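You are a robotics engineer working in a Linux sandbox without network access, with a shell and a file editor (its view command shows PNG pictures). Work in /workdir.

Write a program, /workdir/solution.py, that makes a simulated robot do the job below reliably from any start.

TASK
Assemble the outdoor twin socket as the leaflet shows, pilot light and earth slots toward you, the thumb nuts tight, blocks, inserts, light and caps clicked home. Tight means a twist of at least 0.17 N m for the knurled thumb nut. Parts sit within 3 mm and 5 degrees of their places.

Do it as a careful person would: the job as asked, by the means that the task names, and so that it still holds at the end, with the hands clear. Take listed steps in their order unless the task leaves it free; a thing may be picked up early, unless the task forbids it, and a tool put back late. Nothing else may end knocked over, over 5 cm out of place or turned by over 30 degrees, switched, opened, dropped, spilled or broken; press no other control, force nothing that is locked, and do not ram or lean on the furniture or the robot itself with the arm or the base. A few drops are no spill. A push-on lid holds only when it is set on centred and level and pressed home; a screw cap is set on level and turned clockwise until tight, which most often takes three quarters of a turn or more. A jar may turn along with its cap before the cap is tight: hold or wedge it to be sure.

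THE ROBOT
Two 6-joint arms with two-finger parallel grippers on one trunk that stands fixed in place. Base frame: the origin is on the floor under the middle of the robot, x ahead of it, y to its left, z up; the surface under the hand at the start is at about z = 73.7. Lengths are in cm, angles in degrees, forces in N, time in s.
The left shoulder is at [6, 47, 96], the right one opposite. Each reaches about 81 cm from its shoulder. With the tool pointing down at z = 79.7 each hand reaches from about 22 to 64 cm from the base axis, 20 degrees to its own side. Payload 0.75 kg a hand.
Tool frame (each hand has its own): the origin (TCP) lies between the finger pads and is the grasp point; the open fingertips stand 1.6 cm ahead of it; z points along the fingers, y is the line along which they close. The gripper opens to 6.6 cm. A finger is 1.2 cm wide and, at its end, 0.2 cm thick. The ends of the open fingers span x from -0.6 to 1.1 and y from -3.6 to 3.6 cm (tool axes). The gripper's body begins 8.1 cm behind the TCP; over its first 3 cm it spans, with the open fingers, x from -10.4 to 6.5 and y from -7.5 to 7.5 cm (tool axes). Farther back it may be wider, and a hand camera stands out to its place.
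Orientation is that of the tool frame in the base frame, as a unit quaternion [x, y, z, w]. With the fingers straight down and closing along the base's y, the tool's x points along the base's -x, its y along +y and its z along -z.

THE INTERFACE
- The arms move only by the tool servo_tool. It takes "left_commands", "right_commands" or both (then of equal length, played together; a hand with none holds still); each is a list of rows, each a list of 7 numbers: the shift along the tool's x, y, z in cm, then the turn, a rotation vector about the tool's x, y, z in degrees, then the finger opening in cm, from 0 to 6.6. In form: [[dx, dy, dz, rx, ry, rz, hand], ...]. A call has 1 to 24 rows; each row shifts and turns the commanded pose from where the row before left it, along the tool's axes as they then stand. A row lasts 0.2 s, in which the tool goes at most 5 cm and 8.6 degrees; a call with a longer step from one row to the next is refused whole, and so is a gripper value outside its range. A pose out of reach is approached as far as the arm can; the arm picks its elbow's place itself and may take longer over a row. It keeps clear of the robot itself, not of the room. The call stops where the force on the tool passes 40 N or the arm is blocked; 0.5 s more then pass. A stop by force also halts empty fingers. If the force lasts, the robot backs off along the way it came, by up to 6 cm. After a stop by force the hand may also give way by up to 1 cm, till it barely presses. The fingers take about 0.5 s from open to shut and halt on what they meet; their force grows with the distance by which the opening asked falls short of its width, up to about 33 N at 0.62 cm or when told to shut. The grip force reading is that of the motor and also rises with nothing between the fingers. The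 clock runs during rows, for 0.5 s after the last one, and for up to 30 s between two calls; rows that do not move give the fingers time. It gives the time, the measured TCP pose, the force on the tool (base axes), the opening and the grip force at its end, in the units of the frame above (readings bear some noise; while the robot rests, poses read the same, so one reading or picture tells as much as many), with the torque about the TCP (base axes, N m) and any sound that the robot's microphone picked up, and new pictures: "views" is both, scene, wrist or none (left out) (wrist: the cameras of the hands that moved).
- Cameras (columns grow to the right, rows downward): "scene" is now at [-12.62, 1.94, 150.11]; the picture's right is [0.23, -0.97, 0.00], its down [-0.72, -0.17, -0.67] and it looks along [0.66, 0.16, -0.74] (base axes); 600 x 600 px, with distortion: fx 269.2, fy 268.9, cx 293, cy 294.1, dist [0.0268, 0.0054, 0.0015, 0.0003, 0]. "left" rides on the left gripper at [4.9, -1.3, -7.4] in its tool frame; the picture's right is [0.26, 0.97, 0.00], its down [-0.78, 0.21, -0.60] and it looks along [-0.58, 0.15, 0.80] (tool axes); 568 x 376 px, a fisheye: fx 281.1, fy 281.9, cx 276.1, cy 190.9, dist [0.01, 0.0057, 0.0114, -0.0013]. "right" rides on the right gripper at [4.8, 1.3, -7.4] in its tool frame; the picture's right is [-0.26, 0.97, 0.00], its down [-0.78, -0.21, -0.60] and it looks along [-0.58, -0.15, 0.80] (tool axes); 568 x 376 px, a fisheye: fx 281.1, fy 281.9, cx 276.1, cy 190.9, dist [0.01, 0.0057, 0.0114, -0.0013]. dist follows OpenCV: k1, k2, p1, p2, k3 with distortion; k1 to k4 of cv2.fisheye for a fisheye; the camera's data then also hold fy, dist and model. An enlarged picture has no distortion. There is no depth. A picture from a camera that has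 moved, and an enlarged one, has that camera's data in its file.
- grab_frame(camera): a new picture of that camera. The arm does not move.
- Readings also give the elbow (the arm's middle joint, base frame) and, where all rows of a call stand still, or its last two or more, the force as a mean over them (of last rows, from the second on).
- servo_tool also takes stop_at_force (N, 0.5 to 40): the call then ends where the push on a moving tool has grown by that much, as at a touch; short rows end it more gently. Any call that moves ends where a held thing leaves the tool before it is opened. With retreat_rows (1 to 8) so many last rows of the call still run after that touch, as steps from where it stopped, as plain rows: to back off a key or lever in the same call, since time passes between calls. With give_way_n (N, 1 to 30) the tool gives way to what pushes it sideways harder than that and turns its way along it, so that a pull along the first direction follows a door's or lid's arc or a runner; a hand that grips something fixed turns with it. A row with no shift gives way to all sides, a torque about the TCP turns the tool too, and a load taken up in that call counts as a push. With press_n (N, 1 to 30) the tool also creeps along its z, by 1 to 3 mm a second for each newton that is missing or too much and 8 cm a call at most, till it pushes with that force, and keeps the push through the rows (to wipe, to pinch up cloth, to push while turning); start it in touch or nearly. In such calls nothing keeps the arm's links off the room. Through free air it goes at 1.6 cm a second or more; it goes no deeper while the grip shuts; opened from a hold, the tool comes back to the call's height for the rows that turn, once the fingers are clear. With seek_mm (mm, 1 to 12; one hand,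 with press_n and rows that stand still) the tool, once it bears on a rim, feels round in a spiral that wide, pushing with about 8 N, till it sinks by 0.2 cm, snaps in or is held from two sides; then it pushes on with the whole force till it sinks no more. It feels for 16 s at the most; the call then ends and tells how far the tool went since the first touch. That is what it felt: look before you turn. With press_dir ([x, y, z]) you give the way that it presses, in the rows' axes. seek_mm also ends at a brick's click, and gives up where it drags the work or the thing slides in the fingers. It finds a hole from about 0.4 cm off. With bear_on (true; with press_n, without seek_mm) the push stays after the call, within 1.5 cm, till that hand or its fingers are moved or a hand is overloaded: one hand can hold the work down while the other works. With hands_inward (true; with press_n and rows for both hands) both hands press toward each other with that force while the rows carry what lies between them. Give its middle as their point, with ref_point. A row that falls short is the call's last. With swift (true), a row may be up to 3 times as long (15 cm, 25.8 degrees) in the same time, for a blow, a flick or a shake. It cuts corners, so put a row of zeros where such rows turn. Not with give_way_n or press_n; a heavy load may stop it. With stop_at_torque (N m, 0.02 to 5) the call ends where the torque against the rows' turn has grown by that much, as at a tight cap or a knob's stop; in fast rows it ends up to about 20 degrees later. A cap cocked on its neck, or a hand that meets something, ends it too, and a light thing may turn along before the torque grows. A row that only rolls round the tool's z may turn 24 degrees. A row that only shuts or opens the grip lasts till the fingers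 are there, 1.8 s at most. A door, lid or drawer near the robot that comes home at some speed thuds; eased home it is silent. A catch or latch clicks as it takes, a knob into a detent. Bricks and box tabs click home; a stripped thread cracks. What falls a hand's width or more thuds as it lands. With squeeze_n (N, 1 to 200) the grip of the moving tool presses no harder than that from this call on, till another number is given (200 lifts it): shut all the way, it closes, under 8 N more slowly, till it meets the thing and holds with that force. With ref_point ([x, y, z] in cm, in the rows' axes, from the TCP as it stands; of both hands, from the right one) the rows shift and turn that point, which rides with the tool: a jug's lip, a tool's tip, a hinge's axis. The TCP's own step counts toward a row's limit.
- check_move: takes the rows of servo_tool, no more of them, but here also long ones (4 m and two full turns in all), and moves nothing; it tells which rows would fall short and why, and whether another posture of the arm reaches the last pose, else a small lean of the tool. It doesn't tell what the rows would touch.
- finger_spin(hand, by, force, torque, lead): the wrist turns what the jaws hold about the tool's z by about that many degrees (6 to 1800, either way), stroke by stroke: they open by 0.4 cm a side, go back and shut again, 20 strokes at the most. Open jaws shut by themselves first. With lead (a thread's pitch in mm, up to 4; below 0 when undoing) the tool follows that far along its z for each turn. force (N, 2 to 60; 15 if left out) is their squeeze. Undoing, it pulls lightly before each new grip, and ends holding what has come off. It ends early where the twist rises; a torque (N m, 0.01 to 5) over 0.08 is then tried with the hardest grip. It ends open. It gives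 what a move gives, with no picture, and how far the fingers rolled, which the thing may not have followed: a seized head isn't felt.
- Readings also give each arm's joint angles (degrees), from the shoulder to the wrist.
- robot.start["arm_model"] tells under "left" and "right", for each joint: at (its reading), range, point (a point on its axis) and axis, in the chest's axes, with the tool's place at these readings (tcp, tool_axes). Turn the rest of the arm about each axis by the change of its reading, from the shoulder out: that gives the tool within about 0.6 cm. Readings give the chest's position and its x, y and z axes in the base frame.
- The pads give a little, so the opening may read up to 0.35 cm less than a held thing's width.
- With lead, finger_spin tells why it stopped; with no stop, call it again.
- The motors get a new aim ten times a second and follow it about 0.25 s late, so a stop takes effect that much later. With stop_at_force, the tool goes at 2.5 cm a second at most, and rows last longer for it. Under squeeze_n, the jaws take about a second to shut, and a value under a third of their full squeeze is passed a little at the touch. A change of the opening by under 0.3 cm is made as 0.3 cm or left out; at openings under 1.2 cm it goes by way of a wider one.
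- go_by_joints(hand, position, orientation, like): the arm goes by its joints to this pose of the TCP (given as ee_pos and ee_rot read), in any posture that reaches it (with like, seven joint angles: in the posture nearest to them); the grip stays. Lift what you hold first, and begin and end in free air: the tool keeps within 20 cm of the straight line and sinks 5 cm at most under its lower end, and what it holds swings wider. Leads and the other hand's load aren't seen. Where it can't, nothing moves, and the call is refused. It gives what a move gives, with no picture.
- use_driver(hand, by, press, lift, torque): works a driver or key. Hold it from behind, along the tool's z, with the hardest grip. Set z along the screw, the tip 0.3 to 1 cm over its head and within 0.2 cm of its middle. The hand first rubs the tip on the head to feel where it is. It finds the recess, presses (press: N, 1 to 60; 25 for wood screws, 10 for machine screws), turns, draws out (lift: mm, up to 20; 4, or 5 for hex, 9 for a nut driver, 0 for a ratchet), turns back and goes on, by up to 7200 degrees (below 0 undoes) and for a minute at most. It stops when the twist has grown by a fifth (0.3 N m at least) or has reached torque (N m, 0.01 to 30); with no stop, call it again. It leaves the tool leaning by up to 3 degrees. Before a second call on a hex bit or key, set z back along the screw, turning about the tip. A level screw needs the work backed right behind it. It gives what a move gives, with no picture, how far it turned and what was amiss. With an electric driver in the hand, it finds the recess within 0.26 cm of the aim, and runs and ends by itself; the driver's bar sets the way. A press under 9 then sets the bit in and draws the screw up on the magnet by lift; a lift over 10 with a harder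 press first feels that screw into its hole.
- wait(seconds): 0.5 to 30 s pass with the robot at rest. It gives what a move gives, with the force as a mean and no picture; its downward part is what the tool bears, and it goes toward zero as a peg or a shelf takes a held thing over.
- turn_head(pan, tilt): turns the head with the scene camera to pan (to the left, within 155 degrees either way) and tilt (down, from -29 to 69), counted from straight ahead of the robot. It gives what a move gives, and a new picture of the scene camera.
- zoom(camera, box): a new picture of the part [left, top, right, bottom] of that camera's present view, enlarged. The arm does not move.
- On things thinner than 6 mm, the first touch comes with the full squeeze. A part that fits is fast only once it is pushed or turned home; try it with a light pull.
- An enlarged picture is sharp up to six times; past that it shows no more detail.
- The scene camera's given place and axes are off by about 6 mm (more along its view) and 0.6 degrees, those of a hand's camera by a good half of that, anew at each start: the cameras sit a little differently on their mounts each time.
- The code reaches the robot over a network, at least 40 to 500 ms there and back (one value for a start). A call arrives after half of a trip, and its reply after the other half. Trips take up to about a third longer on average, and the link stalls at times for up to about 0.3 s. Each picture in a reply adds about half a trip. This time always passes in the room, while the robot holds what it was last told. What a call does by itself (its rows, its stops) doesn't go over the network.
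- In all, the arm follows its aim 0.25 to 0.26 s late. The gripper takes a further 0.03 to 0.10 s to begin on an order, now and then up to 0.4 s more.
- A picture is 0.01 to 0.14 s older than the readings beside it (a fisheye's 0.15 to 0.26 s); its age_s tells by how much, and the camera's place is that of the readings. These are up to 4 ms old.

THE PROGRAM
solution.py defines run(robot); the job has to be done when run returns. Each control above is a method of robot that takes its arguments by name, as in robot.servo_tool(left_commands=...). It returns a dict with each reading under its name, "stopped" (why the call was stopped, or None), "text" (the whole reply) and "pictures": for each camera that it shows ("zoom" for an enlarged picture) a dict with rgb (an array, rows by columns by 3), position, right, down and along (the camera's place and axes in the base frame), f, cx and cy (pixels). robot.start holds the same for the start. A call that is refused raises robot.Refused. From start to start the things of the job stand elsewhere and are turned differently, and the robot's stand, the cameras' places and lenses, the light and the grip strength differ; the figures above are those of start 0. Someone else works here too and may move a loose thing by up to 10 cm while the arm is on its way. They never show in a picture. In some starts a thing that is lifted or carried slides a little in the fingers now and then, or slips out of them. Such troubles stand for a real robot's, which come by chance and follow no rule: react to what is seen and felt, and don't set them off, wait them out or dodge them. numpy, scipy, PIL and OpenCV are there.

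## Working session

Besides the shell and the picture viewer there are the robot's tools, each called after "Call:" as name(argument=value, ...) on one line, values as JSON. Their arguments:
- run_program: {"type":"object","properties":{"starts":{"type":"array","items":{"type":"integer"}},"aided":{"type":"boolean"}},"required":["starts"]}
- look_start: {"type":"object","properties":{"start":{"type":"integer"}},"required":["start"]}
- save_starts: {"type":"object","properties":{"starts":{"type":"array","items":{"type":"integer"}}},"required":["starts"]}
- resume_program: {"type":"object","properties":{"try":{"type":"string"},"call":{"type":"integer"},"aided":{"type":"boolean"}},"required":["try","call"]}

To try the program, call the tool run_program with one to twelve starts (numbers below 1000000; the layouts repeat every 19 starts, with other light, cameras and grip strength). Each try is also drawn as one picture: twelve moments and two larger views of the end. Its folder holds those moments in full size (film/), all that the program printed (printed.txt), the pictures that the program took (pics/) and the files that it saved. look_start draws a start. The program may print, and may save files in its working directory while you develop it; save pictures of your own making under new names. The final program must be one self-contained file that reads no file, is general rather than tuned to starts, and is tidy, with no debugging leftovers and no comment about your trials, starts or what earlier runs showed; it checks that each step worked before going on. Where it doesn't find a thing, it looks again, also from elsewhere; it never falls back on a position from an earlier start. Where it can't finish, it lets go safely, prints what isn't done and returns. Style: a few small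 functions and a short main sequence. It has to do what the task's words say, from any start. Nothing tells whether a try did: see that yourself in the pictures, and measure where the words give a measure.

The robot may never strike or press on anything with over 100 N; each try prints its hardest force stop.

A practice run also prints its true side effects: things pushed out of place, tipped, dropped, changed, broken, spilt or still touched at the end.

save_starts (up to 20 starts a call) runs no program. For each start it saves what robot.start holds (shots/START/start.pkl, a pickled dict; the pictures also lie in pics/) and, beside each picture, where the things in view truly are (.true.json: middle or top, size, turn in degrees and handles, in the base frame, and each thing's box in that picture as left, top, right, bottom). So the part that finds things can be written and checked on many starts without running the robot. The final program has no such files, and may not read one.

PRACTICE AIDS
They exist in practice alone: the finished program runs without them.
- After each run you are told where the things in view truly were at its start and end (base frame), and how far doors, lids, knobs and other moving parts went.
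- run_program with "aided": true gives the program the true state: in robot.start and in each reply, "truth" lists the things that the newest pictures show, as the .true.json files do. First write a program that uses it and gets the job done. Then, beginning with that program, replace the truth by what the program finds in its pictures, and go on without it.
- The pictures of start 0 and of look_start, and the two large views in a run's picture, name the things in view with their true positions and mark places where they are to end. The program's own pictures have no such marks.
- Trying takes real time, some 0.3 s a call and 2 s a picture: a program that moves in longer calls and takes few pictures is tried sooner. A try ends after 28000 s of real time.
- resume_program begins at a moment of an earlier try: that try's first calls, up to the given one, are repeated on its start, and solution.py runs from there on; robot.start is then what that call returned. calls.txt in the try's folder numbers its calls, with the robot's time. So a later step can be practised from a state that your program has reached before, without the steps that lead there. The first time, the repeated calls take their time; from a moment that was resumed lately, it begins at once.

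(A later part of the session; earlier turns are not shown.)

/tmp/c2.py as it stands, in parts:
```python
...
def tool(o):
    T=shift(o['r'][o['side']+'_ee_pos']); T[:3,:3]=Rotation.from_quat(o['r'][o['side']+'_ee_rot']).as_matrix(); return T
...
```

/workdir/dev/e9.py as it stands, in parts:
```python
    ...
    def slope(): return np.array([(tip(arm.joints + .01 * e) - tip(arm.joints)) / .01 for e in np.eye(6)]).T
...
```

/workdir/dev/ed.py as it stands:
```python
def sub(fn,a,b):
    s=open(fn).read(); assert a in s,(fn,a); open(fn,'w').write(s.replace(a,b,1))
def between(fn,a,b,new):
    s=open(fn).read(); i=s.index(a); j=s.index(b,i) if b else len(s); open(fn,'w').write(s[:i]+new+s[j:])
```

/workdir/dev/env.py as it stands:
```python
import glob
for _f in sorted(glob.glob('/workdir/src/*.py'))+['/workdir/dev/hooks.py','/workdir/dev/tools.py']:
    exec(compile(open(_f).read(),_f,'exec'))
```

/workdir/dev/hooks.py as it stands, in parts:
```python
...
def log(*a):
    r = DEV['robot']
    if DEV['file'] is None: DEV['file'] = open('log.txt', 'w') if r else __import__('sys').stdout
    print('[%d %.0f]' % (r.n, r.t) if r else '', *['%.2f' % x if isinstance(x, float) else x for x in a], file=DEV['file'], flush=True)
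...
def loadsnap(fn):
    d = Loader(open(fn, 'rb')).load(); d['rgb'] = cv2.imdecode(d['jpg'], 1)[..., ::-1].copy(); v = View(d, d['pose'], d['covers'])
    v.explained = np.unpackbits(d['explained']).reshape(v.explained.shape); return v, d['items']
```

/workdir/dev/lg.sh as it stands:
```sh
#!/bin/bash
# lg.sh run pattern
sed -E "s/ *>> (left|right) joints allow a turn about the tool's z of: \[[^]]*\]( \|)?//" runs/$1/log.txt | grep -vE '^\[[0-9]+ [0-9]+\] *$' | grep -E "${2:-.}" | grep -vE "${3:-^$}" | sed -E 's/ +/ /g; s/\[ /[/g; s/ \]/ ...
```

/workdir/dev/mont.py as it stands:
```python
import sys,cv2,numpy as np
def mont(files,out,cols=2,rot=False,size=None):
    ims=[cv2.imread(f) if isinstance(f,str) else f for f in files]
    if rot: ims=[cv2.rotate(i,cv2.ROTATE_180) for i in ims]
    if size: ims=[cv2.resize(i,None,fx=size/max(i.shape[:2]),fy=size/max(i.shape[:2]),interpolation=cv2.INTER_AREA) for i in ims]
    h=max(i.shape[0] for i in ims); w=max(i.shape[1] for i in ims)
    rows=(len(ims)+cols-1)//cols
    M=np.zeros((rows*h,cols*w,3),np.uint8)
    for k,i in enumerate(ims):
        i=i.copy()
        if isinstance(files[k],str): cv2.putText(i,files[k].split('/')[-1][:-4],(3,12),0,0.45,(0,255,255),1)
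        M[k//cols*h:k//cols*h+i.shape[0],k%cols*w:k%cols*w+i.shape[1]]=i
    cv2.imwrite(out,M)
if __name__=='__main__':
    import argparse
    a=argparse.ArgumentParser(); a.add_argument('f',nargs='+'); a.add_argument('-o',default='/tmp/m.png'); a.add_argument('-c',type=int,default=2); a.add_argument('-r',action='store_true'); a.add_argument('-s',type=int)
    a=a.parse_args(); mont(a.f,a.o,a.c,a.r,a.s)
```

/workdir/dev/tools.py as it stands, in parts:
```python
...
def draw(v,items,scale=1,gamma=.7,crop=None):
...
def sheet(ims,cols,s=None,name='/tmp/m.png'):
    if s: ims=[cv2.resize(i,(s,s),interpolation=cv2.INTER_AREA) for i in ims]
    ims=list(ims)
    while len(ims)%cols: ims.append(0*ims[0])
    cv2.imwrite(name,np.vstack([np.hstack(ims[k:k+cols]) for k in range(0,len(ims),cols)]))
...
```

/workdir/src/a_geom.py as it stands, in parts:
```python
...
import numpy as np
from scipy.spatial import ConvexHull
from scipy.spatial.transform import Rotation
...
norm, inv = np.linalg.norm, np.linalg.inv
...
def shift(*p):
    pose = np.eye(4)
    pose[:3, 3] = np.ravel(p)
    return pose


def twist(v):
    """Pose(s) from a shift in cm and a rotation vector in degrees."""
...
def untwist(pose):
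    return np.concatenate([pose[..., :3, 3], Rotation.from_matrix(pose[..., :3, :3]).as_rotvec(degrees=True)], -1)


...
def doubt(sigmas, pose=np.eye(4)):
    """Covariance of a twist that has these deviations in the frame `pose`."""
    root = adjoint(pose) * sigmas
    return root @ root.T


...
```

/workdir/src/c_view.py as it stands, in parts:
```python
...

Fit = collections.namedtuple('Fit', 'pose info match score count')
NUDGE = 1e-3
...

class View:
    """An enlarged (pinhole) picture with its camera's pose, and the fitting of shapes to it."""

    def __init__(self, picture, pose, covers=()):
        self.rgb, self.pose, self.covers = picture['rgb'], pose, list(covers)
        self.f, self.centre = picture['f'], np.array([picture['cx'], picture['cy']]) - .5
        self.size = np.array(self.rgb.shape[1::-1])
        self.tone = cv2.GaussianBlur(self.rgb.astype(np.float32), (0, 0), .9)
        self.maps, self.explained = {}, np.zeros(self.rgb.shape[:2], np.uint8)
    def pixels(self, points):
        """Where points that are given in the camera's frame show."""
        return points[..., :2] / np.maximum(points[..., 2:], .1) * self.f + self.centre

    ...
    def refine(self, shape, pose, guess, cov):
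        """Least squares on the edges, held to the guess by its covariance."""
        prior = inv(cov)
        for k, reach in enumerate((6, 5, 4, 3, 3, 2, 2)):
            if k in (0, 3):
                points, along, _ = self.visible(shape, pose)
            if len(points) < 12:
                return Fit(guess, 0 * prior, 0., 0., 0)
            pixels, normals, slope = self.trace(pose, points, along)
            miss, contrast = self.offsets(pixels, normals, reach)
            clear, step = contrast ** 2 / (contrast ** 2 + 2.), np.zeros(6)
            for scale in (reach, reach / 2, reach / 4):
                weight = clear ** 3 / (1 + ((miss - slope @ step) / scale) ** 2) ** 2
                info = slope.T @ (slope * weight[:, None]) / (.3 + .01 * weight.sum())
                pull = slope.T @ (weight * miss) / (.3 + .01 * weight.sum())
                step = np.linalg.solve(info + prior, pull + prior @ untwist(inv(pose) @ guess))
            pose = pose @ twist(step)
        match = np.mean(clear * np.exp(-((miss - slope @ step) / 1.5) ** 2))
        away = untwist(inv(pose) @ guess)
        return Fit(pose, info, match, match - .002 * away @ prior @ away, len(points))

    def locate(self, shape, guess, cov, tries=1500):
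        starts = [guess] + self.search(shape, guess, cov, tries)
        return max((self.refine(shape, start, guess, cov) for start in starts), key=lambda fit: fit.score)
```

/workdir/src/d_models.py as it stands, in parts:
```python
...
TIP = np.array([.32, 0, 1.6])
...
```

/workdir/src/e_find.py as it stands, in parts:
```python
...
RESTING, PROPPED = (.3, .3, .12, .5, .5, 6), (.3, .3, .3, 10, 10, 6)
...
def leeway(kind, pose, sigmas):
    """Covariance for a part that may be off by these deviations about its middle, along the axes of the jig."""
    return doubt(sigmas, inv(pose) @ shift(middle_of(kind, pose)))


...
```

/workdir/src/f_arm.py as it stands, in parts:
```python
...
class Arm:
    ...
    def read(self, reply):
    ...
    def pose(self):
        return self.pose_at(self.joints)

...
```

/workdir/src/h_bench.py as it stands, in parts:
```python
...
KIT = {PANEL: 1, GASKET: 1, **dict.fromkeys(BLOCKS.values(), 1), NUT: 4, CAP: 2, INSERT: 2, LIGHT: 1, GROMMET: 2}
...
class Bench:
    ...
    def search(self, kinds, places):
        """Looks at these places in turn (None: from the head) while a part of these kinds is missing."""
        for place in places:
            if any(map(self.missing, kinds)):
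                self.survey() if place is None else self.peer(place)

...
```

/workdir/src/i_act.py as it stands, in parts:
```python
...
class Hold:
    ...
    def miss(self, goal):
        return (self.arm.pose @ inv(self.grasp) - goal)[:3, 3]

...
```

```bash
cd /workdir && for s in 19 40 42 46 51 54; do dev/lg.sh 021_start$s '_held|_pick' | python3 -c "
import sys,re
for l in sys.stdin:
    m=re.search(r'#(\d+)_(\w+) ([\d.]+) (?:\d+ )?\[([^]]*)\]',l)
    v=list(map(float,m.group(4).split()))
    if float(m.group(3))<.5 or max(map(abs,v[3:]))>4.5 or max(map(abs,v[:3]))>.33: print($s,l.strip()[:110])
"; done | grep -v '^51 .*_held 0.[34]' | head -70
```

```text
19 [485 800] #135_pick 0.20 36 [0.73 0.1 0.5 -4.93 11.75 -0.1]
40 [185 417] #054_pick 0.91 176 [-0.01 -0.36 -0.43 -5.67 0.66 -0.05]
40 [191 427] #055_held 0.79 [0.09 0.12 0.29 -1.55 6.63 -1.92] w 1.50
40 [214 477] #060_pick 0.90 175 [0.14 0.33 -0.39 5.44 -1.7 0.22]
40 [241 531] #064_held 0.92 [-0.05 0.07 0.4 -0.8 7.6 -0.66] w 1.51
40 [270 593] #070_held 0.93 [-0.04 0.08 0.45 -0.68 7.96 -1.04] w 1.51 SLID
40 [291 639] #074_pick 0.91 175 [0.17 0.3 -0.36 5.24 -1.44 0.2]
40 [318 693] #078_held 0.88 [-0.08 0.08 0.34 -1.55 4.31 -1.21] w 1.51
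40 [932 2043] #248_pick 0.54 103 [0.02 -0.02 0.04 -0.16 0.07 -5.39]
42 [448 786] #120_pick 0.49 102 [-0.02 0.05 0.07 -0.11 -0.09 0.51]
46 [101 188] #031_held 0.70 [-0.09 0.02 -0. -9.74 -0.75 10.06] w 5.88 SLID
46 [459 768] #123_pick 0.48 86 [0. 0.08 -0. -0.02 -0.05 -0.01]
46 [464 774] #124_held 0.57 [-0.17 0.07 0.19 -0.14 -6.92 0.07] w 2.08
46 [515 856] #139_pick 0.53 101 [-0.03 -0.05 -0.24 -0.1 -0.1 10.]
46 [658 1078] #162_pick 0.70 69 [-0.15 0.04 -0.35 2.02 5.63 0.01]
46 [665 1086] #163_held 0.48 [0.14 -0.05 -0.15 -0.25 -8.64 -0.11] w 2.10
51 [136 302] #035_held 0.84 [0. 0.05 0.01 9.45 -0.02 10.38] w 4.48 SLID
51 [200 431] #049_held 0.89 [0.08 0.07 0.25 1.69 -50.09 0.32] w 2.53 SLID
51 [312 673] #071_held 0.88 [0.58 0. 0.71 -0.27 -19.72 0.08] w 2.50 SLID
51 [856 1769] #203_pick 0.11 105 [0.03 -0.03 -0.01 -2.99 0.01 -0.01]
51 [880 1820] #208_pick 0.55 102 [0.01 0.12 -0.03 0.6 -1.87 -4.85]
51 [1050 2135] #237_pick 0.64 75 [-0.19 0.17 -0.41 4.98 4.86 0.01]
51 [1245 2534] #298_pick 0.36 104 [0.04 -1.73 0.75 -15.4 7.5 0.05]
51 [1260 2577] #300_pick 0.25 105 [0.18 -1.19 0.28 -0.03 0.09 -1.42]
51 [1275 2620] #302_pick 0.43 103 [-0.66 -2.05 0.26 -20.38 2.34 10.02]
51 [1297 2677] #304_pick 0.36 104 [1.02 -1.08 0.92 -19.25 -14.57 1.4]
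51 [1330 2748] #310_pick 0.35 104 [1.68 0.04 0.73 -8.16 -15.14 3.64]
51 [1344 2790] #312_pick 0.32 104 [0.85 -0.66 1.04 -7.34 -18.86 2.07]
51 [1357 2830] #314_pick 0.21 105 [1.29 -0.12 0.49 -0.38 -0.09 0.69]
51 [1391 2903] #320_pick 0.40 114 [0.83 -0.47 1.48 6.29 -0.15 -0.53]
54 [119 238] #035_held 0.76 [0.11 0.01 -0.01 -0.12 5.53 -0.01] w 2.50
```

```bash
cd /workdir && cat > /tmp/t.py <<'E'
exec(open('/workdir/dev/env.py').read())
ims=[]
for fn,off in (('064',[-0.05,0.07,0.4,-0.8,7.6,-0.66]),('070',[-0.04,0.08,0.45,-0.68,7.96,-1.04]),('078',[-0.08,0.08,0.34,-1.55,4.31,-1.21])):
    v,items=loadsnap(f'runs/021_start40/snaps/{fn}_held.pkl'); s,p=items[0]; tool=v.covers[0][1]
    grasp=inv(p)@tool@shift(TIP)@twist(off)@shift(-TIP); guess=tool@inv(grasp)
    play=doubt((.15,.05,.15,1.5,4,1.5),grasp@shift(TIP))
    fits=[v.refine(s,st,guess,play) for st in [guess]+v.search(s,guess,play,600)+[p]]
    for f in fits: print(fn,'%.2f %d'%(f.match,f.count),untwist(shift(-TIP)@inv(tool)@f.pose@grasp@shift(TIP)))
    ims+=[draw(v,[(s,guess)]),draw(v,[(s,fits[0].pose)])]
ims=[i[60:-60,60:-60] for i in ims]
sheet(ims[:4]+[draw(v,[])[60:-60,60:-60]],3,450)
E
python /tmp/t.py; sed -n 7,16p dev/tools.py; sed -n 35,39p dev/tools.py
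```

```text
064 0.79 134 [-0.059  0.058  0.114 -1.223 -1.12  -0.388]
064 0.92 128 [-0.05   0.07   0.401 -0.803  7.615 -0.657]
064 0.79 134 [-0.059  0.058  0.114 -1.234 -1.117 -0.387]
064 0.92 128 [-0.05   0.07   0.4   -0.786  7.609 -0.661]
070 0.79 139 [-0.069  0.067  0.139 -1.045 -1.431 -0.666]
070 0.79 139 [-0.074  0.068  0.149 -1.028 -1.591 -0.651]
070 0.78 143 [-0.066  0.068  0.129 -1.026 -1.237 -0.7  ]
070 0.92 135 [-0.029  0.076  0.428 -0.679  7.923 -0.906]
078 0.77 134 [-0.064  0.067  0.112 -1.921 -1.148 -0.904]
078 0.78 133 [-0.064  0.067  0.112 -1.919 -1.152 -0.911]
078 0.91 128 [-0.055  0.08   0.424 -1.541  8.075 -1.167]
078 0.86 137 [-0.079  0.08   0.344 -1.54   4.457 -1.183]
def draw(v,items,scale=1,gamma=.7,crop=None):
    im=(255*(v.rgb[...,::-1]/255.)**gamma).astype('u1'); o=np.zeros(2)
    pts=[v.project(carry(p,v.visible(s,p)[0])) for s,p in items]
    if crop:
        a=np.vstack(pts); c=(a.min(0)+a.max(0))/2; h=np.ptp(a,axis=0).max()*.58; o=c-h; scale=crop/(2*h)
        im=cv2.warpAffine(im,np.array([[scale,0,-o[0]*scale],[0,scale,-o[1]*scale]]),(crop,crop),flags=cv2.INTER_CUBIC)
    else: im=cv2.warpAffine(im,np.array([[scale,0,0],[0,scale,0.]]),tuple((v.size*scale).astype(int)),flags=cv2.INTER_CUBIC)
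    for k,a in enumerate(pts):
        for u in a: cv2.circle(im,tuple(((u-o)*scale*16).astype(int)),12,[(0,255,0),(255,0,255),(0,255,255)][k%3],-1,cv2.LINE_AA,4)
    return im
def sheet(ims,cols,s=None,name='/tmp/m.png'):
    if s: ims=[cv2.resize(i,(s,s),interpolation=cv2.INTER_AREA) for i in ims]
    ims=list(ims)
    while len(ims)%cols: ims.append(0*ims[0])
    cv2.imwrite(name,np.vstack([np.hstack(ims[k:k+cols]) for k in range(0,len(ims),cols)]))
```

View /tmp/m.png

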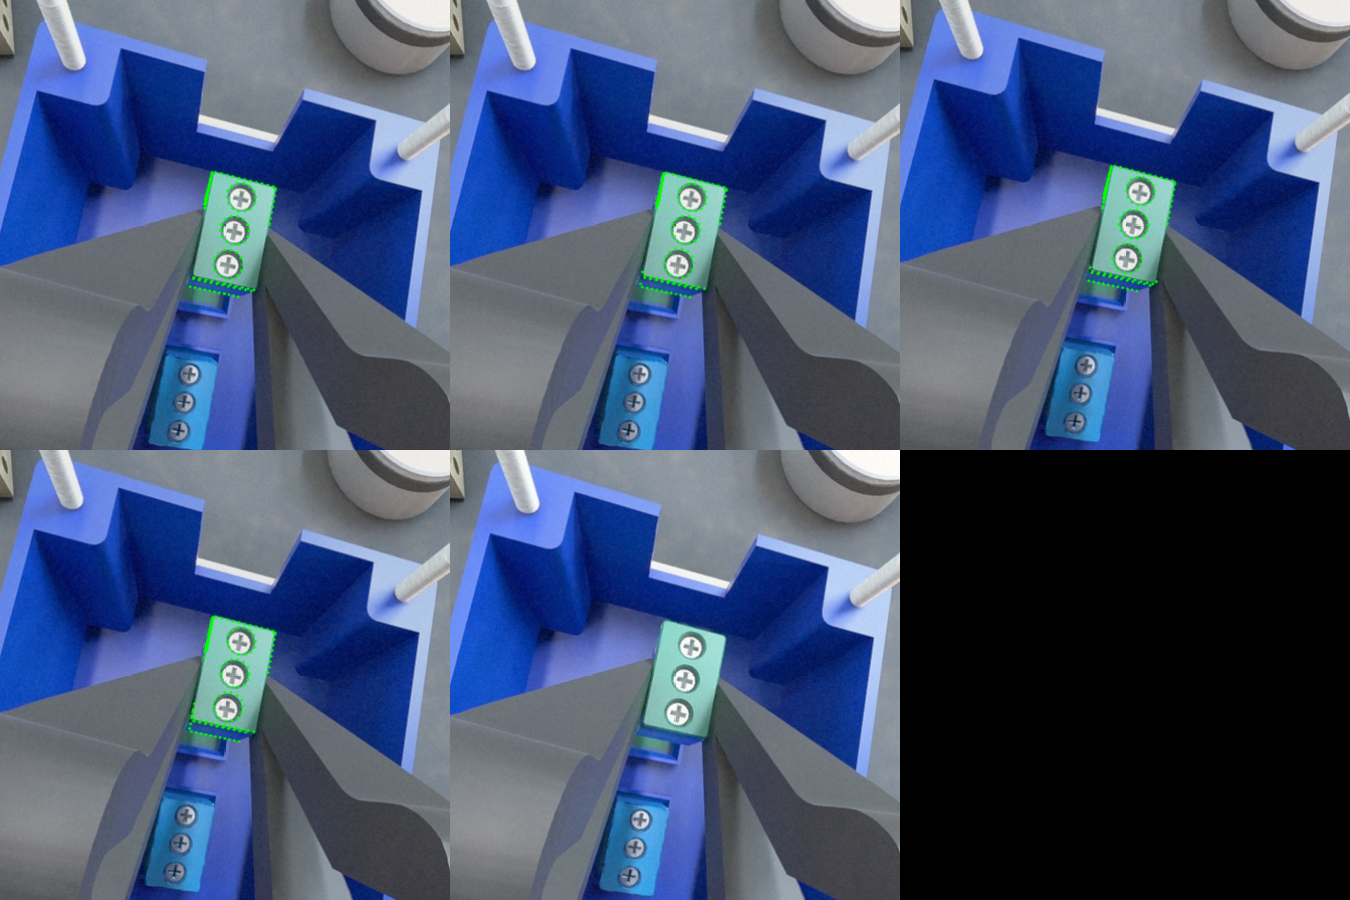

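```bash
cd /workdir && cp -r src /tmp/src_021 && python - <<'E'
exec(open('dev/ed.py').read())
f='src/c_view.py'
sub(f,"Fit = collections.namedtuple('Fit', 'pose info match score count')","""# Of `count` edge samples the share `match` lies on edges of the picture; `proof` counts each such edge only once.
Fit = collections.namedtuple('Fit', 'pose info match score count proof')""")
sub(f,"return Fit(guess, 0 * prior, 0., 0., 0)","return Fit(guess, 0 * prior, 0., 0., 0, 0.)")
between(f,"        match = np.mean(clear * np.exp(","","""        hits = clear * np.exp(-((miss - slope @ step) / 1.5) ** 2)
        apart, pitch = pixels - pixels[:, None], shape.step * self.f / norm((pose - self.pose)[:3, 3])
        stacked = (1 - norm(apart, axis=2) / pitch).clip(0) * (abs((apart * normals).sum(2)) < 2) * (abs(normals @ normals.T) > .9)
        away = untwist(inv(pose) @ guess)
        odds = hits - .002 * away @ prior @ away
        return Fit(pose, info, hits.mean(), odds.mean(), len(points), np.sum((odds - .15) / stacked.sum(0)))

    def locate(self, shape, guess, cov, tries=1500):
        nearest, *others = (self.refine(shape, start, guess, cov) for start in [guess, *self.search(shape, guess, cov, tries)])
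        return better(nearest, others, .02)


def better(fit, others, margin):
    \"\"\"The first fit, unless the picture speaks for another more by this share.\"\"\"
    best = max([fit, *others], key=lambda other: other.proof)
    return best if best.proof > fit.proof * (1 + margin) else fit
""")
E
cat > dev/t_held.py <<'E'
exec(open('/workdir/dev/env.py').read())
import re
for run in sys.argv[1:]:
  res=[]
  for l in open(f'runs/{run}/log.txt'):
    m=re.search(r'#(\d+_(held|pick)) ([\d.]+) (?:\d+ )?\[([^]]*)\]',l)
    if not m: continue
    off=np.array(m.group(4).split(),float); v,items=loadsnap(f'runs/{run}/snaps/{m.group(1)}.pkl'); s,p=items[0]; tool=v.covers[0][1]
    kind=next(k for k in KIT if k.shape is s)
    if m.group(2)=='held':
        grasp=inv(p)@tool@shift(TIP)@twist(off)@shift(-TIP); guess=tool@inv(grasp)
        play=doubt((.15,.05,.15,1.5,4,1.5),grasp@shift(TIP))
        fit,slid=(v.locate(s,guess,k*play,t) for k,t in((1,600),(9,1500))); f=better(fit,[slid],.1)
        new=untwist(shift(-TIP)@inv(tool)@f.pose@grasp@shift(TIP))
    else:
        guess=p@inv(twist(off)); fit,slid=(v.locate(s,guess,leeway(kind,guess,sg),300) for sg in(RESTING,PROPPED)); f=better(fit,[slid],.1); new=untwist(inv(guess)@f.pose)
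    r=slid.proof/max(fit.proof,1e-3); res.append(r)
    if r>1.06 or abs(new-off)[3:5].max()>2.5: print(run[-2:],m.group(1),kind.name,m.group(3),off.round(1),'-> %.2f r %.2f'%(f.match,r),new.round(1))
  print(run,len(res),np.percentile(res,[5,50,90]))
E
(python dev/t_held.py 021_start40 021_start42 021_start54 > /tmp/a.txt & python dev/t_held.py 021_start19 021_start46 > /tmp/b.txt; wait); cat /tmp/a.txt /tmp/b.txt | sed -E 's/ +/ /g; s/\[ /[/g; s/ \]/]/g'
```

```text
40 032_held blue block 0.68 [0. 0. 0. -0.5 -0.3 2.3] -> 0.70 r 1.12 [0. -0.1 0. 3. -0. 3.9]
40 034_held blue block 0.79 [0.1 -0. -0.1 1. -0. -1.7] -> 0.78 r 1.04 [-0. -0. 0.2 1.8 4.8 -1.]
40 036_held blue block 0.81 [-0. -0. 0. 0.1 -0.1 -0.1] -> 0.77 r 1.30 [-0.1 -0.1 0.2 4.6 2. 2.4]
40 054_pick green block 0.91 [-0. -0.4 -0.4 -5.7 0.7 -0.] -> 0.91 r 1.10 [-0. -0.4 -0.4 -5.7 0.7 -0.1]
40 055_held green block 0.79 [0.1 0.1 0.3 -1.6 6.6 -1.9] -> 0.67 r 1.01 [0.1 0. -0.2 0.1 -2.2 0.1]
40 056_held green block 0.84 [-0. 0. 0.1 0.1 1.8 -0.1] -> 0.83 r 0.98 [-0. -0. -0.1 -0.1 -3.7 0.1]
40 058_held green block 0.74 [-0.1 0. 0.1 -0.1 0. 0.] -> 0.63 r 1.33 [-0. -0. -0.1 1.8 -4.9 1.9]
40 060_pick green block 0.90 [0.1 0.3 -0.4 5.4 -1.7 0.2] -> 0.74 r 1.04 [0. 0. -0.1 -0.4 -0.1 0.1]
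40 062_pick green block 0.68 [-0.1 0. -0. -0.2 0.2 -0.6] -> 0.68 r 1.13 [-0.1 0. -0.2 0.6 -0.1 -0.2]
40 064_held green block 0.92 [-0. 0.1 0.4 -0.8 7.6 -0.7] -> 0.79 r 1.02 [-0.1 0.1 0.1 -1.2 -1.1 -0.4]
40 070_held green block 0.93 [-0. 0.1 0.4 -0.7 8. -1.] -> 0.79 r 1.01 [-0.1 0.1 0.1 -1. -1.4 -0.7]
40 072_held green block 0.81 [-0. 0. 0. 0. 0. 0.3] -> 0.82 r 1.09 [-0. 0. 0. 0.1 0. 0.3]
40 074_pick green block 0.91 [0.2 0.3 -0.4 5.2 -1.4 0.2] -> 0.73 r 0.99 [0.1 0. -0.1 -0.4 -0.2 0.2]
40 078_held green block 0.88 [-0.1 0.1 0.3 -1.6 4.3 -1.2] -> 0.77 r 1.04 [-0.1 0.1 0.1 -1.9 -1.1 -0.9]
40 080_held green block 0.90 [-0. 0. 0.1 0.1 3.7 -0.2] -> 0.88 r 1.01 [-0. 0. 0.1 0. -0.1 -0.1]
40 248_pick nut 0.54 [0. -0. 0. -0.2 0.1 -5.4] -> 0.55 r 1.12 [0. 0. -0.1 0.6 1.5 -3.6]
40 249_held nut 0.56 [-0. -0. 0. 1.8 -0.5 0.] -> 0.56 r 1.06 [-0. -0. 0. 1.9 -0.5 0.]
021_start40 92 [0.951 1.001 1.042]
42 060_held green block 0.81 [-0.1 -0. -0.1 1. -0.9 1.] -> 0.80 r 1.29 [-0.1 -0. -0.1 1. -0.9 1.]
42 105_held panel 0.76 [-0. -0. -0. -0.1 0. -0.] -> 0.75 r 1.09 [-0. -0. -0. -0.2 0. -0.]
42 120_pick nut 0.49 [-0. 0. 0.1 -0.1 -0.1 0.5] -> 0.50 r 1.08 [-0. 0. 0. -0. -0.1 0.]
42 142_held nut 0.55 [-0. -0. -0. 0.2 -0.9 0.2] -> 0.55 r 1.07 [0. -0. -0.1 -0.1 -1.7 -0.1]
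021_start42 52 [0.979 1.002 1.034]
54 035_held blue block 0.76 [0.1 0. -0. -0.1 5.5 -0.] -> 0.76 r 1.02 [0. 0. -0. -0.4 -0.1 -0.3]
021_start54 22 [0.924 0.999 1.023]
19 050_held red block 0.88 [-0.1 -0. 0. 0.1 -3.2 -0.] -> 0.85 r 1.00 [0. -0. -0. -0.2 -0. -0.8]
19 124_held nut 0.82 [0. -0. 0. -0.1 -0.7 -0.] -> 0.81 r 1.02 [0. -0. 0. 0.3 2. 0.1]
19 135_pick nut 0.20 [0.7 0.1 0.5 -4.9 11.8 -0.1] -> 0.21 r 2484.52 [0.6 0. 0.5 -8.6 14.6 -1.4]
021_start19 48 [0.99 1.001 1.028]
46 031_held cap 0.70 [-0.1 0. -0. -9.7 -0.8 10.1] -> 0.71 r 1.42 [-0.1 0. 0. -9.7 -0.7 10.1]
46 046_held blue block 0.74 [-0. 0. 0. -0.1 -0.1 -0.1] -> 0.73 r 1.09 [-0. 0. 0. -0.1 -0.1 -0.1]
46 059_pick red block 0.78 [-0.2 -0.1 -0. -0.3 3. -0.2] -> 0.64 r 1.00 [-0.1 -0.1 -0. -0.2 0. -0.2]
46 072_pick green block 0.87 [-0.2 -0. -0.1 -1.2 3.1 -0.1] -> 0.70 r 1.00 [-0. -0. -0.1 -0. -0.5 -0.1]
46 073_held green block 0.82 [0. 0.1 -0.1 -2.7 1.4 -1.3] -> 0.75 r 1.00 [0. 0. -0.1 0.4 0.9 0.]
46 123_pick nut 0.48 [0. 0.1 -0. -0. -0. -0.] -> 0.54 r 1.12 [0.2 0.1 -0.1 3. -9.1 0.]
46 124_held nut 0.57 [-0.2 0.1 0.2 -0.1 -6.9 0.1] -> 0.53 r 0.99 [-0.1 0.1 0.1 -1.2 -4.1 -0.2]
46 139_pick nut 0.53 [-0. -0. -0.2 -0.1 -0.1 10.] -> 0.53 r 1.07 [-0. -0. -0.2 -0.1 -0.1 8.7]
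46 140_held nut 0.58 [0. 0. -0.1 -3.2 0.9 0.7] -> 0.56 r 1.11 [0.1 0. -0.1 -2.9 0.9 -0.3]
46 162_pick nut 0.70 [-0.2 0. -0.4 2. 5.6 0.] -> 0.58 r 1.03 [0. -0. -0.1 0.1 0.1 -0.]
021_start46 65 [0.982 1.005 1.054]
```

```bash
cd /workdir && python - <<'E'
exec(open('dev/ed.py').read())
f='src/c_view.py'
sub('src/a_geom.py',"import ConvexHull","import ConvexHull, cKDTree")
sub(f,'''class View:''','''def shares(pixels, normals, miss, pitch):
    """Samples that have found the same piece of an edge share it, and the nearest gets the most."""
    found, claim = pixels + miss[:, None] * normals, 1 / (1 + miss ** 2)
    apart, rivals = cKDTree(found).query(found, 12)
    normals, across = normals[:, None], np.stack([found[rivals] - found[:, None], normals[rivals]])
    beside, parallel = abs((across * normals).sum(-1))
    return claim / ((1 - apart / pitch).clip(0) * (beside < 1.5) * (parallel > .9) * claim[rivals]).sum(1)


class View:''')
between(f,"            clear, step = contrast ** 2","    def locate",'''            clear, step = contrast ** 2 / (contrast ** 2 + 2.), np.zeros(6)
            share = shares(pixels, normals, miss, shape.step * self.f / norm((pose - self.pose)[:3, 3]))
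            for scale in (reach, reach / 2, reach / 4):
                weight = share * clear ** 3 / (1 + ((miss - slope @ step) / scale) ** 2) ** 2
                info = slope.T @ (slope * weight[:, None]) / (.25 + .01 * weight.sum())
                pull = slope.T @ (weight * miss) / (.25 + .01 * weight.sum())
                step = np.linalg.solve(info + prior, pull + prior @ untwist(inv(pose) @ guess))
            pose = pose @ twist(step)
        hits, away = clear * np.exp(-((miss - slope @ step) / 1.5) ** 2), untwist(inv(pose) @ guess)
        odds = hits - .002 * away @ prior @ away
        return Fit(pose, info, hits.mean(), odds.mean(), len(points), max((odds - .15) @ share, 0))

''')
E
(python dev/t_held.py 021_start40 021_start42 021_start54 > /tmp/a.txt & python dev/t_held.py 021_start19 021_start46 > /tmp/b.txt; wait); cat /tmp/a.txt /tmp/b.txt | sed -E 's/ +/ /g; s/\[ /[/g; s/ \]/]/g'; cat dev/t_survey.py
```

```text
40 031_held blue block 0.73 [-0.2 0. 0. -0.2 -1.3 -0.4] -> 0.70 r 1.06 [-0.1 -0. 0.1 0.1 0.2 -0.]
40 034_held blue block 0.79 [0.1 -0. -0.1 1. -0. -1.7] -> 0.76 r 1.03 [0. -0. 0.1 1.8 5. -1.]
40 036_held blue block 0.81 [-0. -0. 0. 0.1 -0.1 -0.1] -> 0.67 r 1.22 [0. -0.1 0.2 4.1 7.1 2.2]
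40 054_pick green block 0.91 [-0. -0.4 -0.4 -5.7 0.7 -0.] -> 0.71 r 0.90 [0.1 -0. -0.1 0.3 -0.4 0.1]
40 055_held green block 0.79 [0.1 0.1 0.3 -1.6 6.6 -1.9] -> 0.68 r 1.01 [0.1 0. -0.2 0.2 -2.3 0.2]
40 056_held green block 0.84 [-0. 0. 0.1 0.1 1.8 -0.1] -> 0.81 r 1.10 [-0. -0. -0.1 -0. -4.5 0.5]
40 058_held green block 0.74 [-0.1 0. 0.1 -0.1 0. 0.] -> 0.63 r 1.24 [-0. -0.1 -0.1 2.5 -4.8 2.8]
40 060_pick green block 0.90 [0.1 0.3 -0.4 5.4 -1.7 0.2] -> 0.74 r 1.04 [0. 0. -0.1 -0.5 0. 0.4]
40 064_held green block 0.92 [-0. 0.1 0.4 -0.8 7.6 -0.7] -> 0.65 r 1.04 [-0.1 0. 0.1 0.3 -1. 0.4]
40 070_held green block 0.93 [-0. 0.1 0.4 -0.7 8. -1.] -> 0.66 r 1.00 [-0. 0. 0.1 0.3 -1. 0.2]
40 072_held green block 0.81 [-0. 0. 0. 0. 0. 0.3] -> 0.75 r 1.14 [-0. -0. 0.1 2.8 0. 2.1]
40 074_pick green block 0.91 [0.2 0.3 -0.4 5.2 -1.4 0.2] -> 0.72 r 1.01 [0.1 0. -0.1 -0.6 0. 0.4]
40 078_held green block 0.88 [-0.1 0.1 0.3 -1.6 4.3 -1.2] -> 0.69 r 0.97 [-0.1 0. 0.1 0.5 -1.1 0.3]
40 080_held green block 0.90 [-0. 0. 0.1 0.1 3.7 -0.2] -> 0.89 r 1.04 [-0. 0. 0.1 -0. -0.1 -0.3]
40 132_held nut 0.59 [0. -0. -0.1 0.9 1.6 -0.3] -> 0.64 r 1.00 [-0. 0. 0. -0.4 -0.9 0.2]
40 248_pick nut 0.54 [0. -0. 0. -0.2 0.1 -5.4] -> 0.50 r 1.07 [0. -0. -0. -0.2 0.4 -0.2]
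40 249_held nut 0.56 [-0. -0. 0. 1.8 -0.5 0.] -> 0.60 r 1.11 [-0. -0. 0.1 2.2 -0.3 0.1]
021_start40 92 [0.956 1.001 1.043]
42 105_held panel 0.76 [-0. -0. -0. -0.1 0. -0.] -> 0.75 r 1.08 [0. 0. -0. -0.1 0. -0.]
42 116_pick nut 0.57 [-0. -0.1 -0. -0.1 -0.1 -0.2] -> 0.56 r 1.07 [0. -0. -0.1 -0. -0.3 -0.2]
42 120_pick nut 0.49 [-0. 0. 0.1 -0.1 -0.1 0.5] -> 0.57 r 1.15 [-0. 0.1 0.1 2.1 0.3 -0.1]
021_start42 52 [0.973 1.001 1.037]
54 035_held blue block 0.76 [0.1 0. -0. -0.1 5.5 -0.] -> 0.76 r 1.00 [0. 0. 0. -0.2 -0.2 -0.1]
021_start54 22 [0.993 1.005 1.016]
19 039_held blue block 0.72 [0. 0. -0. -0.4 0.8 -0.1] -> 0.68 r 0.95 [0.1 -0.1 -0.1 3.1 2.9 0.7]
19 050_held red block 0.88 [-0.1 -0. 0. 0.1 -3.2 -0.] -> 0.86 r 0.97 [0. -0. -0. 1.3 -0.1 0.3]
19 135_pick nut 0.20 [0.7 0.1 0.5 -4.9 11.8 -0.1] -> 0.21 r 1512.64 [0.8 0.2 0.4 0.6 12.9 0.]
021_start19 48 [0.987 1.003 1.02]
46 031_held cap 0.70 [-0.1 0. -0. -9.7 -0.8 10.1] -> 0.69 r 1.41 [-0.1 0. 0. -9.8 -0.9 10.]
46 059_pick red block 0.78 [-0.2 -0.1 -0. -0.3 3. -0.2] -> 0.65 r 0.99 [-0.1 -0.1 -0. -0.2 0. -0.2]
46 072_pick green block 0.87 [-0.2 -0. -0.1 -1.2 3.1 -0.1] -> 0.70 r 1.00 [-0. -0. -0.1 -0. -0.6 -0.1]
46 073_held green block 0.82 [0. 0.1 -0.1 -2.7 1.4 -1.3] -> 0.76 r 1.01 [0. 0. -0.1 0.4 0.7 0.]
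46 123_pick nut 0.48 [0. 0.1 -0. -0. -0. -0.] -> 0.49 r 1.07 [0. 0.1 -0. -0. -0.1 -0.]
46 124_held nut 0.57 [-0.2 0.1 0.2 -0.1 -6.9 0.1] -> 0.59 r 1.18 [-0.2 0.1 0.2 -0.9 -6.8 -0.1]
46 127_held nut 0.78 [0. -0. -0. -0.2 -1. -0.1] -> 0.78 r 1.23 [0.1 -0. -0.2 -0.3 9.8 -0.1]
46 139_pick nut 0.53 [-0. -0. -0.2 -0.1 -0.1 10.] -> 0.56 r 1.16 [0. -0.1 -0.3 0.4 -2.3 -0.3]
46 140_held nut 0.58 [0. 0. -0.1 -3.2 0.9 0.7] -> 0.54 r 1.08 [0.1 0. -0.1 -1.8 1.2 -0.2]
46 162_pick nut 0.70 [-0.2 0. -0.4 2. 5.6 0.] -> 0.62 r 1.14 [0.1 -0.1 -0.2 -1. -3.5 -0.1]
021_start46 65 [0.988 1.005 1.053]
exec(open('/workdir/dev/env.py').read())
for st in map(int,sys.argv[1:]):
    S=survey(st); tr=things(S[0]); J=true_jig(tr)
    p=S[1]['pictures']['zoom']; v=View(p,picture_pose(p)); f=v.locate(BOX_ON_JIG,J,doubt([1,1,1,.6,.6,1]))
    LF=find_leaflet(View(p,inv(f.pose)@picture_pose(p))); cov=[]
    V=[View(s['pictures']['zoom'],inv(f.pose)@picture_pose(s['pictures']['zoom']),cov) for s in S[2:5]]
    sights=[]
    for v in V:
        for sh,T in ((PANEL.shape,shift(5,24,1.2)),(GASKET.shape,shift(-10,24,1.2)),(BOX_ON_JIG,np.eye(4)),(LEAFLET,LF)): v.explain(sh,T)
    for x in (-13,1,14):
        for y in range(-40,20,14):
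            c=np.array([x,y,0.]); sights.append((min(V,key=lambda v:abs(v.project([c])[0]-300).max()),c,7.5))
    t0=time.time(); print('start',st,untwist(LF)[[0,1,5]]); line=''
    for k,n in [(b,1) for b in BLOCKS.values()]+[(LIGHT,1),(NUT,4),(CAP,2),(INSERT,2),(GROMMET,2)]:
        t1=time.time(); fits=spot(k,sights,n+2,3); out=[]
        for g in fits:
            if not any(same_place(k,g.pose,o.pose) for o in out): out.append(g)
        T=[t for t in tr if is_kind(t,k)]; txt=[]
        for g in out:
            m=middle_of(k,g.pose); e=[norm(carry(inv(J),[t['centre']])[0]-m) for t in T]; i=np.argmin(e)
            txt.append('%.2f/%.2f'%(g.score,g.match)+(' e%.1f t%d'%(e[i],angle(g.pose[:3,2],Z)-T[i]['tilt']) if e[i]<2 else ' FALSE(%d,%d)'%(m[0],m[1])))
        good=[x for x in txt[:len(T)] if 'FALSE' not in x and abs(int(x.split('t')[1]))<9 and float(x.split('e')[1][:3])<.75]
        if len(good)<n or float(good[-1][:4])<.25 or (len(txt)>n and float(txt[n].split('/')[0])>.2): print('  ',k.name[:7],len(T),' | '.join(txt[:n+1]))
        for g in out[:n]:
            if g.score>.25:
                for v in V: v.explain(k.shape,g.pose)
    print('   %.0fs'%(time.time()-t0))
```

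```bash
cd /workdir && cat > /tmp/t.py <<'E'
exec(open('/workdir/dev/env.py').read())
ims=[]
for r,fn in ((46,'124_held'),(46,'127_held'),(46,'140_held'),(40,'034_held'),(40,'036_held'),(19,'039_held')):
    v,items=loadsnap(f'runs/021_start{r}/snaps/{fn}.pkl')
    ims+=[draw(v,items,crop=420)]
sheet(ims,3)
E
python /tmp/t.py
```

```text
(no output)
```

View /tmp/m.png

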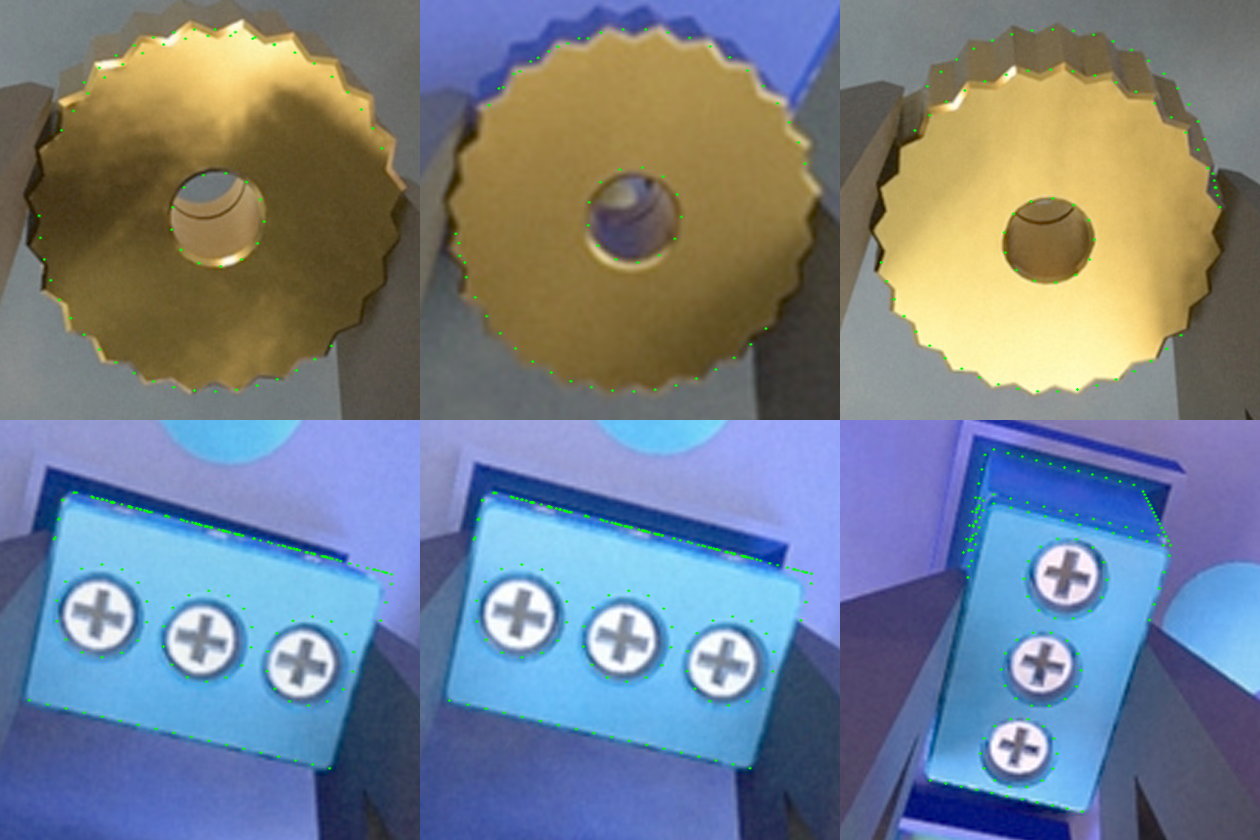

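```bash
cd /workdir && ls runs/021_start54/ runs/021_start54/pics | head -20; python dev/mont.py $(ls runs/021_start54/pics/*scene*.png | sed -n 2p) $(ls runs/021_start19/pics/*scene*.png | sed -n 2p) -c 2
```

```text
runs/021_start54/:
calls.txt
film
film.png
log.txt
pics
printed.txt
snaps
solution.py
state

runs/021_start54/pics:
000_left.json
000_left.png
000_right.json
000_right.png
000_scene.json
000_scene.png
004_scene.json
004_scene.png
```

View /tmp/m.png

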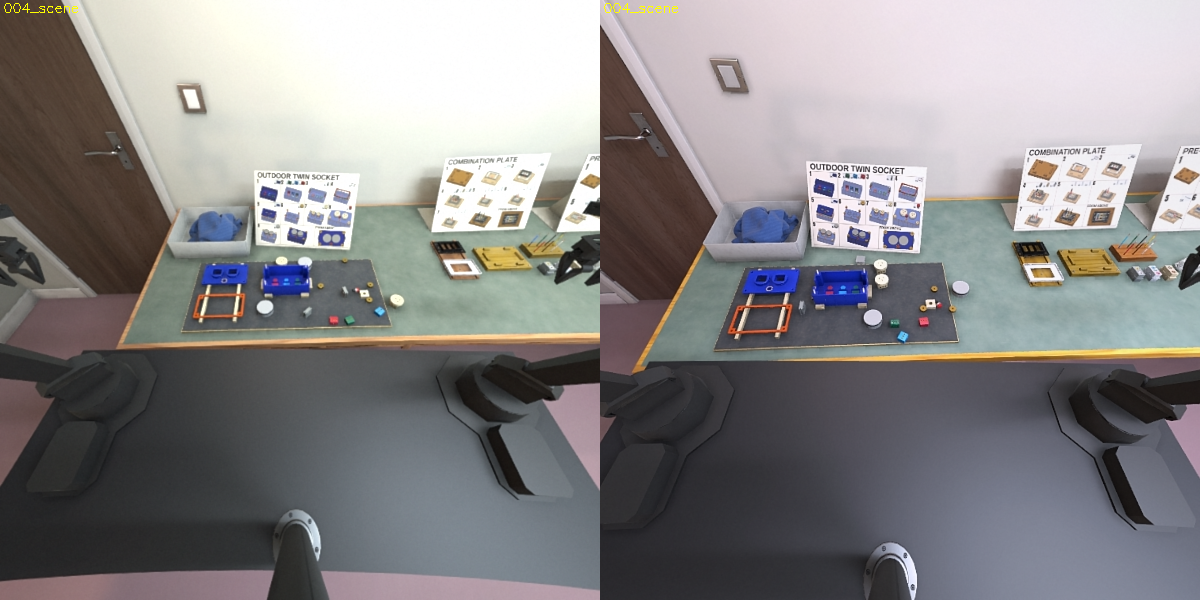

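```bash
cd /workdir && dev/lg.sh 021_start42 'found nut|threat|SETBACK|examine nut|peer' | head -24 | cut -c1-130; echo; dev/lg.sh 021_start46 . '_box|settle' | awk -F'[][ ]' '($2>=398 && $2<=420) || ($2>=455 && $2<=512)' | cut -c1-150; dev/lg.sh 021_start19 'found nut|threat|peer' | head -9 | cut -c1-130;  dev/lg.sh 021_start46 'SETBACK' | head -2
```

```text
[19 10] found nut [-6.46 -32.45 0.63] tilt 0 score 0.52
[19 10] found nut [13.44 -11.92 0.65] tilt 0 score 0.49
[19 10] found nut [-1.85 -34.45 0.64] tilt 0 score 0.48
[19 10] found nut [11.84 -19.72 0.66] tilt 0 score 0.46
[66 139] #025_peer (11, -5, 0)
[66 139] threatened []
[126 249] #040_peer [-14.66 -33.56 0.8]
[126 249] SETBACK it is not where it was
[262 468] SETBACK it is not in the fingers
[380 667] found nut [13.78 -11.87 0.17] tilt 3 score 0.39
[380 667] #109_peer [13.44 -11.92 0.65]
[380 667] SETBACK it is not where it was
[384 673] found nut [13.79 -11.86 0.22] tilt 3 score 0.38
[384 673] #110_peer [13.78 -11.87 0.17]
[384 673] SETBACK it is not where it was
[388 678] found nut [13.8 -11.84 0.21] tilt 3 score 0.40
[388 678] #111_peer [13.79 -11.86 0.22]
[388 678] SETBACK it is not where it was
[392 684] #112_peer [13.8 -11.84 0.21]
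[406 704] #113_peer (11, -5, 0)
[411 719] #114_peer (11, 6, 0)
[411 719] SETBACK it is not where it was
[418 736] #115_examine nut tilt 0 [0.32 0.62 0.1 0.36 0.07 0.3]
[444 780] #119_examine nut tilt 0 [0.27 0.59 0.1 0.43 0.06 0.3]

[398 678] #102_examine gasket tilt 0 [0.57 0.86 0.13 0.46 -0.05 0.15]
[398 678] plan left cost 1.5 take 0.4 w 0.70 tilt 0 skew [-0. 0. -0.] [-36. 18. 126. -3. 35. 50.]
[400 682] #103_pick 0.84 362 [0.1 -0.06 0. -0.05 0.03 0.]
[403 687] gripped 0.59 of 0.70 force 30.70 off [0.04 0. -0.03 -0. 0.21 0.]
[404 688] >> stopped in row 5 (left hand): the held thing left the tool; the commanded pose is now the measured one
[404 688] SETBACK stopped in row 5 (left hand): the held thing left the tool; the commanded pose is now the measured one
[411 697] #104_examine gasket tilt 0 [0.39 0.84 0.21 0.52 0.05 0.36]
[411 697] plan left cost 1.8 take 0.3 w 0.70 tilt 9 skew [0. 0. 0.] [-32. 30. 103. 6. 52. 49.]
[413 702] #105_pick 0.90 317 [0.17 -0.05 -0.13 -0.42 -0.25 -0.33]
[416 706] gripped 0.59 of 0.70 force 31.40 off [-0.04 0. 0.09 0. 0.29 0.]
[418 708] #106_held 0.90 [0.09 0. -0.05 -0.25 -0.11 -0.07] w 0.59 
[418 708] place 1 2 1.52 [0. 0. 5.8 0. 0. 180.] [-45. 45. 65. -10. 62. -136.]
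[456 764] #122_examine nut tilt 0 [0.28 0.57 0.09 0.43 0.07 0.31]
[456 764] plan left cost 3.3 take 0.2 w 2.20 tilt 12 skew [-0. 0. -0.] [-45. 41. 84. -1. 66. 10.]
[459 768] #123_pick 0.48 86 [0. 0.08 -0. -0.02 -0.05 -0.01]
[462 772] gripped 2.08 of 2.20 force 30.50 off [-0.07 0. -0.08 -0. -0.09 0.]
[464 774] #124_held 0.57 [-0.17 0.07 0.19 -0.14 -6.92 0.07] w 2.08 
[464 774] place 11 24 3.06 [-4.1 7.6 6.85 0. 0. 165.] [-38. 28. 93. -18. 43. -137.]
[468 781] #125_held 0.72 [0.08 -0.03 -0.1 -0.36 -3.5 -0.12] w 2.08 
[470 784] peck [0. 0.03 -0.24] [-0.9 0.9 2.4]
[471 784] #127_held 0.78 [0.02 -0.01 -0.05 -0.2 -0.98 -0.09] w 2.08 
[471 784] seen [-0.03 -0.09 -0.19 -1.07 -1.38 -0.14] T [-3.99 7.5 1.5] -64.0 10 P [48.5, 4.4, 83.0] -86.0 0
[472 788] first stroke 110 [-0.1 0.1 0.51 0.36 0.45 -99.31] [-5.4 3.2 4.1] [0.03 0.04 0.06]
[476 792] #130_inspect nut 0.23 79 -0.12 [0.07 -0.1 -0.19 0.81 0.2 -0.]
[476 792] SETBACK it is not in its seat
[481 798] #132_inspect nut 0.33 95 -0.12 [-0.25 -0.08 -0.53 1.16 -4.7 -0.03]
[483 800] #133_examine nut tilt 90 [-0. 0.26 -0.04 0.5 -0.08 0.17]
[485 803] found nut [-5.76 9.25 9.89] tilt 89 score 0.23
[485 803] #134_peer [-4.03 7.49 8.01]
[485 803] SETBACK it is not where it was
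[489 809] #135_examine nut tilt 93 [0.1 0.59 0.09 0.47 -0.06 0.23]
[491 812] #136_examine nut tilt 87 [-0.05 0.1 -0.06 0.07 -0.22 0.08]
[493 815] #137_peer [-5.8 9.46 9.94]
[504 823] found nut [-16.43 15.49 1.05] tilt 90 score 0.39
[504 823] SETBACK it is not where it was
[508 836] #138_examine nut tilt 0 [0.27 0.56 0.09 0.42 0.07 0.31]
[508 836] plan left cost 3.4 take 0.4 w 2.20 tilt 5 skew [0. 0. -0.] [-59. 55. 54. 1. 73. 41.]
[19 10] found nut [0.03 -31.02 0.63] tilt 0 score 0.51
[19 10] found nut [-8.39 -35.82 0.64] tilt 0 score 0.48
[19 10] found nut [-7.87 -26.41 0.64] tilt 0 score 0.45
[69 140] found nut [8.74 -1.18 0.53] tilt 0 score 0.45
[69 140] #025_peer (11, -5, 0)
[69 140] threatened []
[387 619] found nut [10.61 -8.9 0.54] tilt 0 score 0.49
[387 619] #112_peer [8.74 -1.18 0.53]
[392 627] found nut [10.65 -8.93 0.53] tilt 0 score 0.48
[404 688] SETBACK stopped in row 5 (left hand): the held thing left the tool; the commanded pose is now the measured one
[476 792] SETBACK it is not in its seat
```

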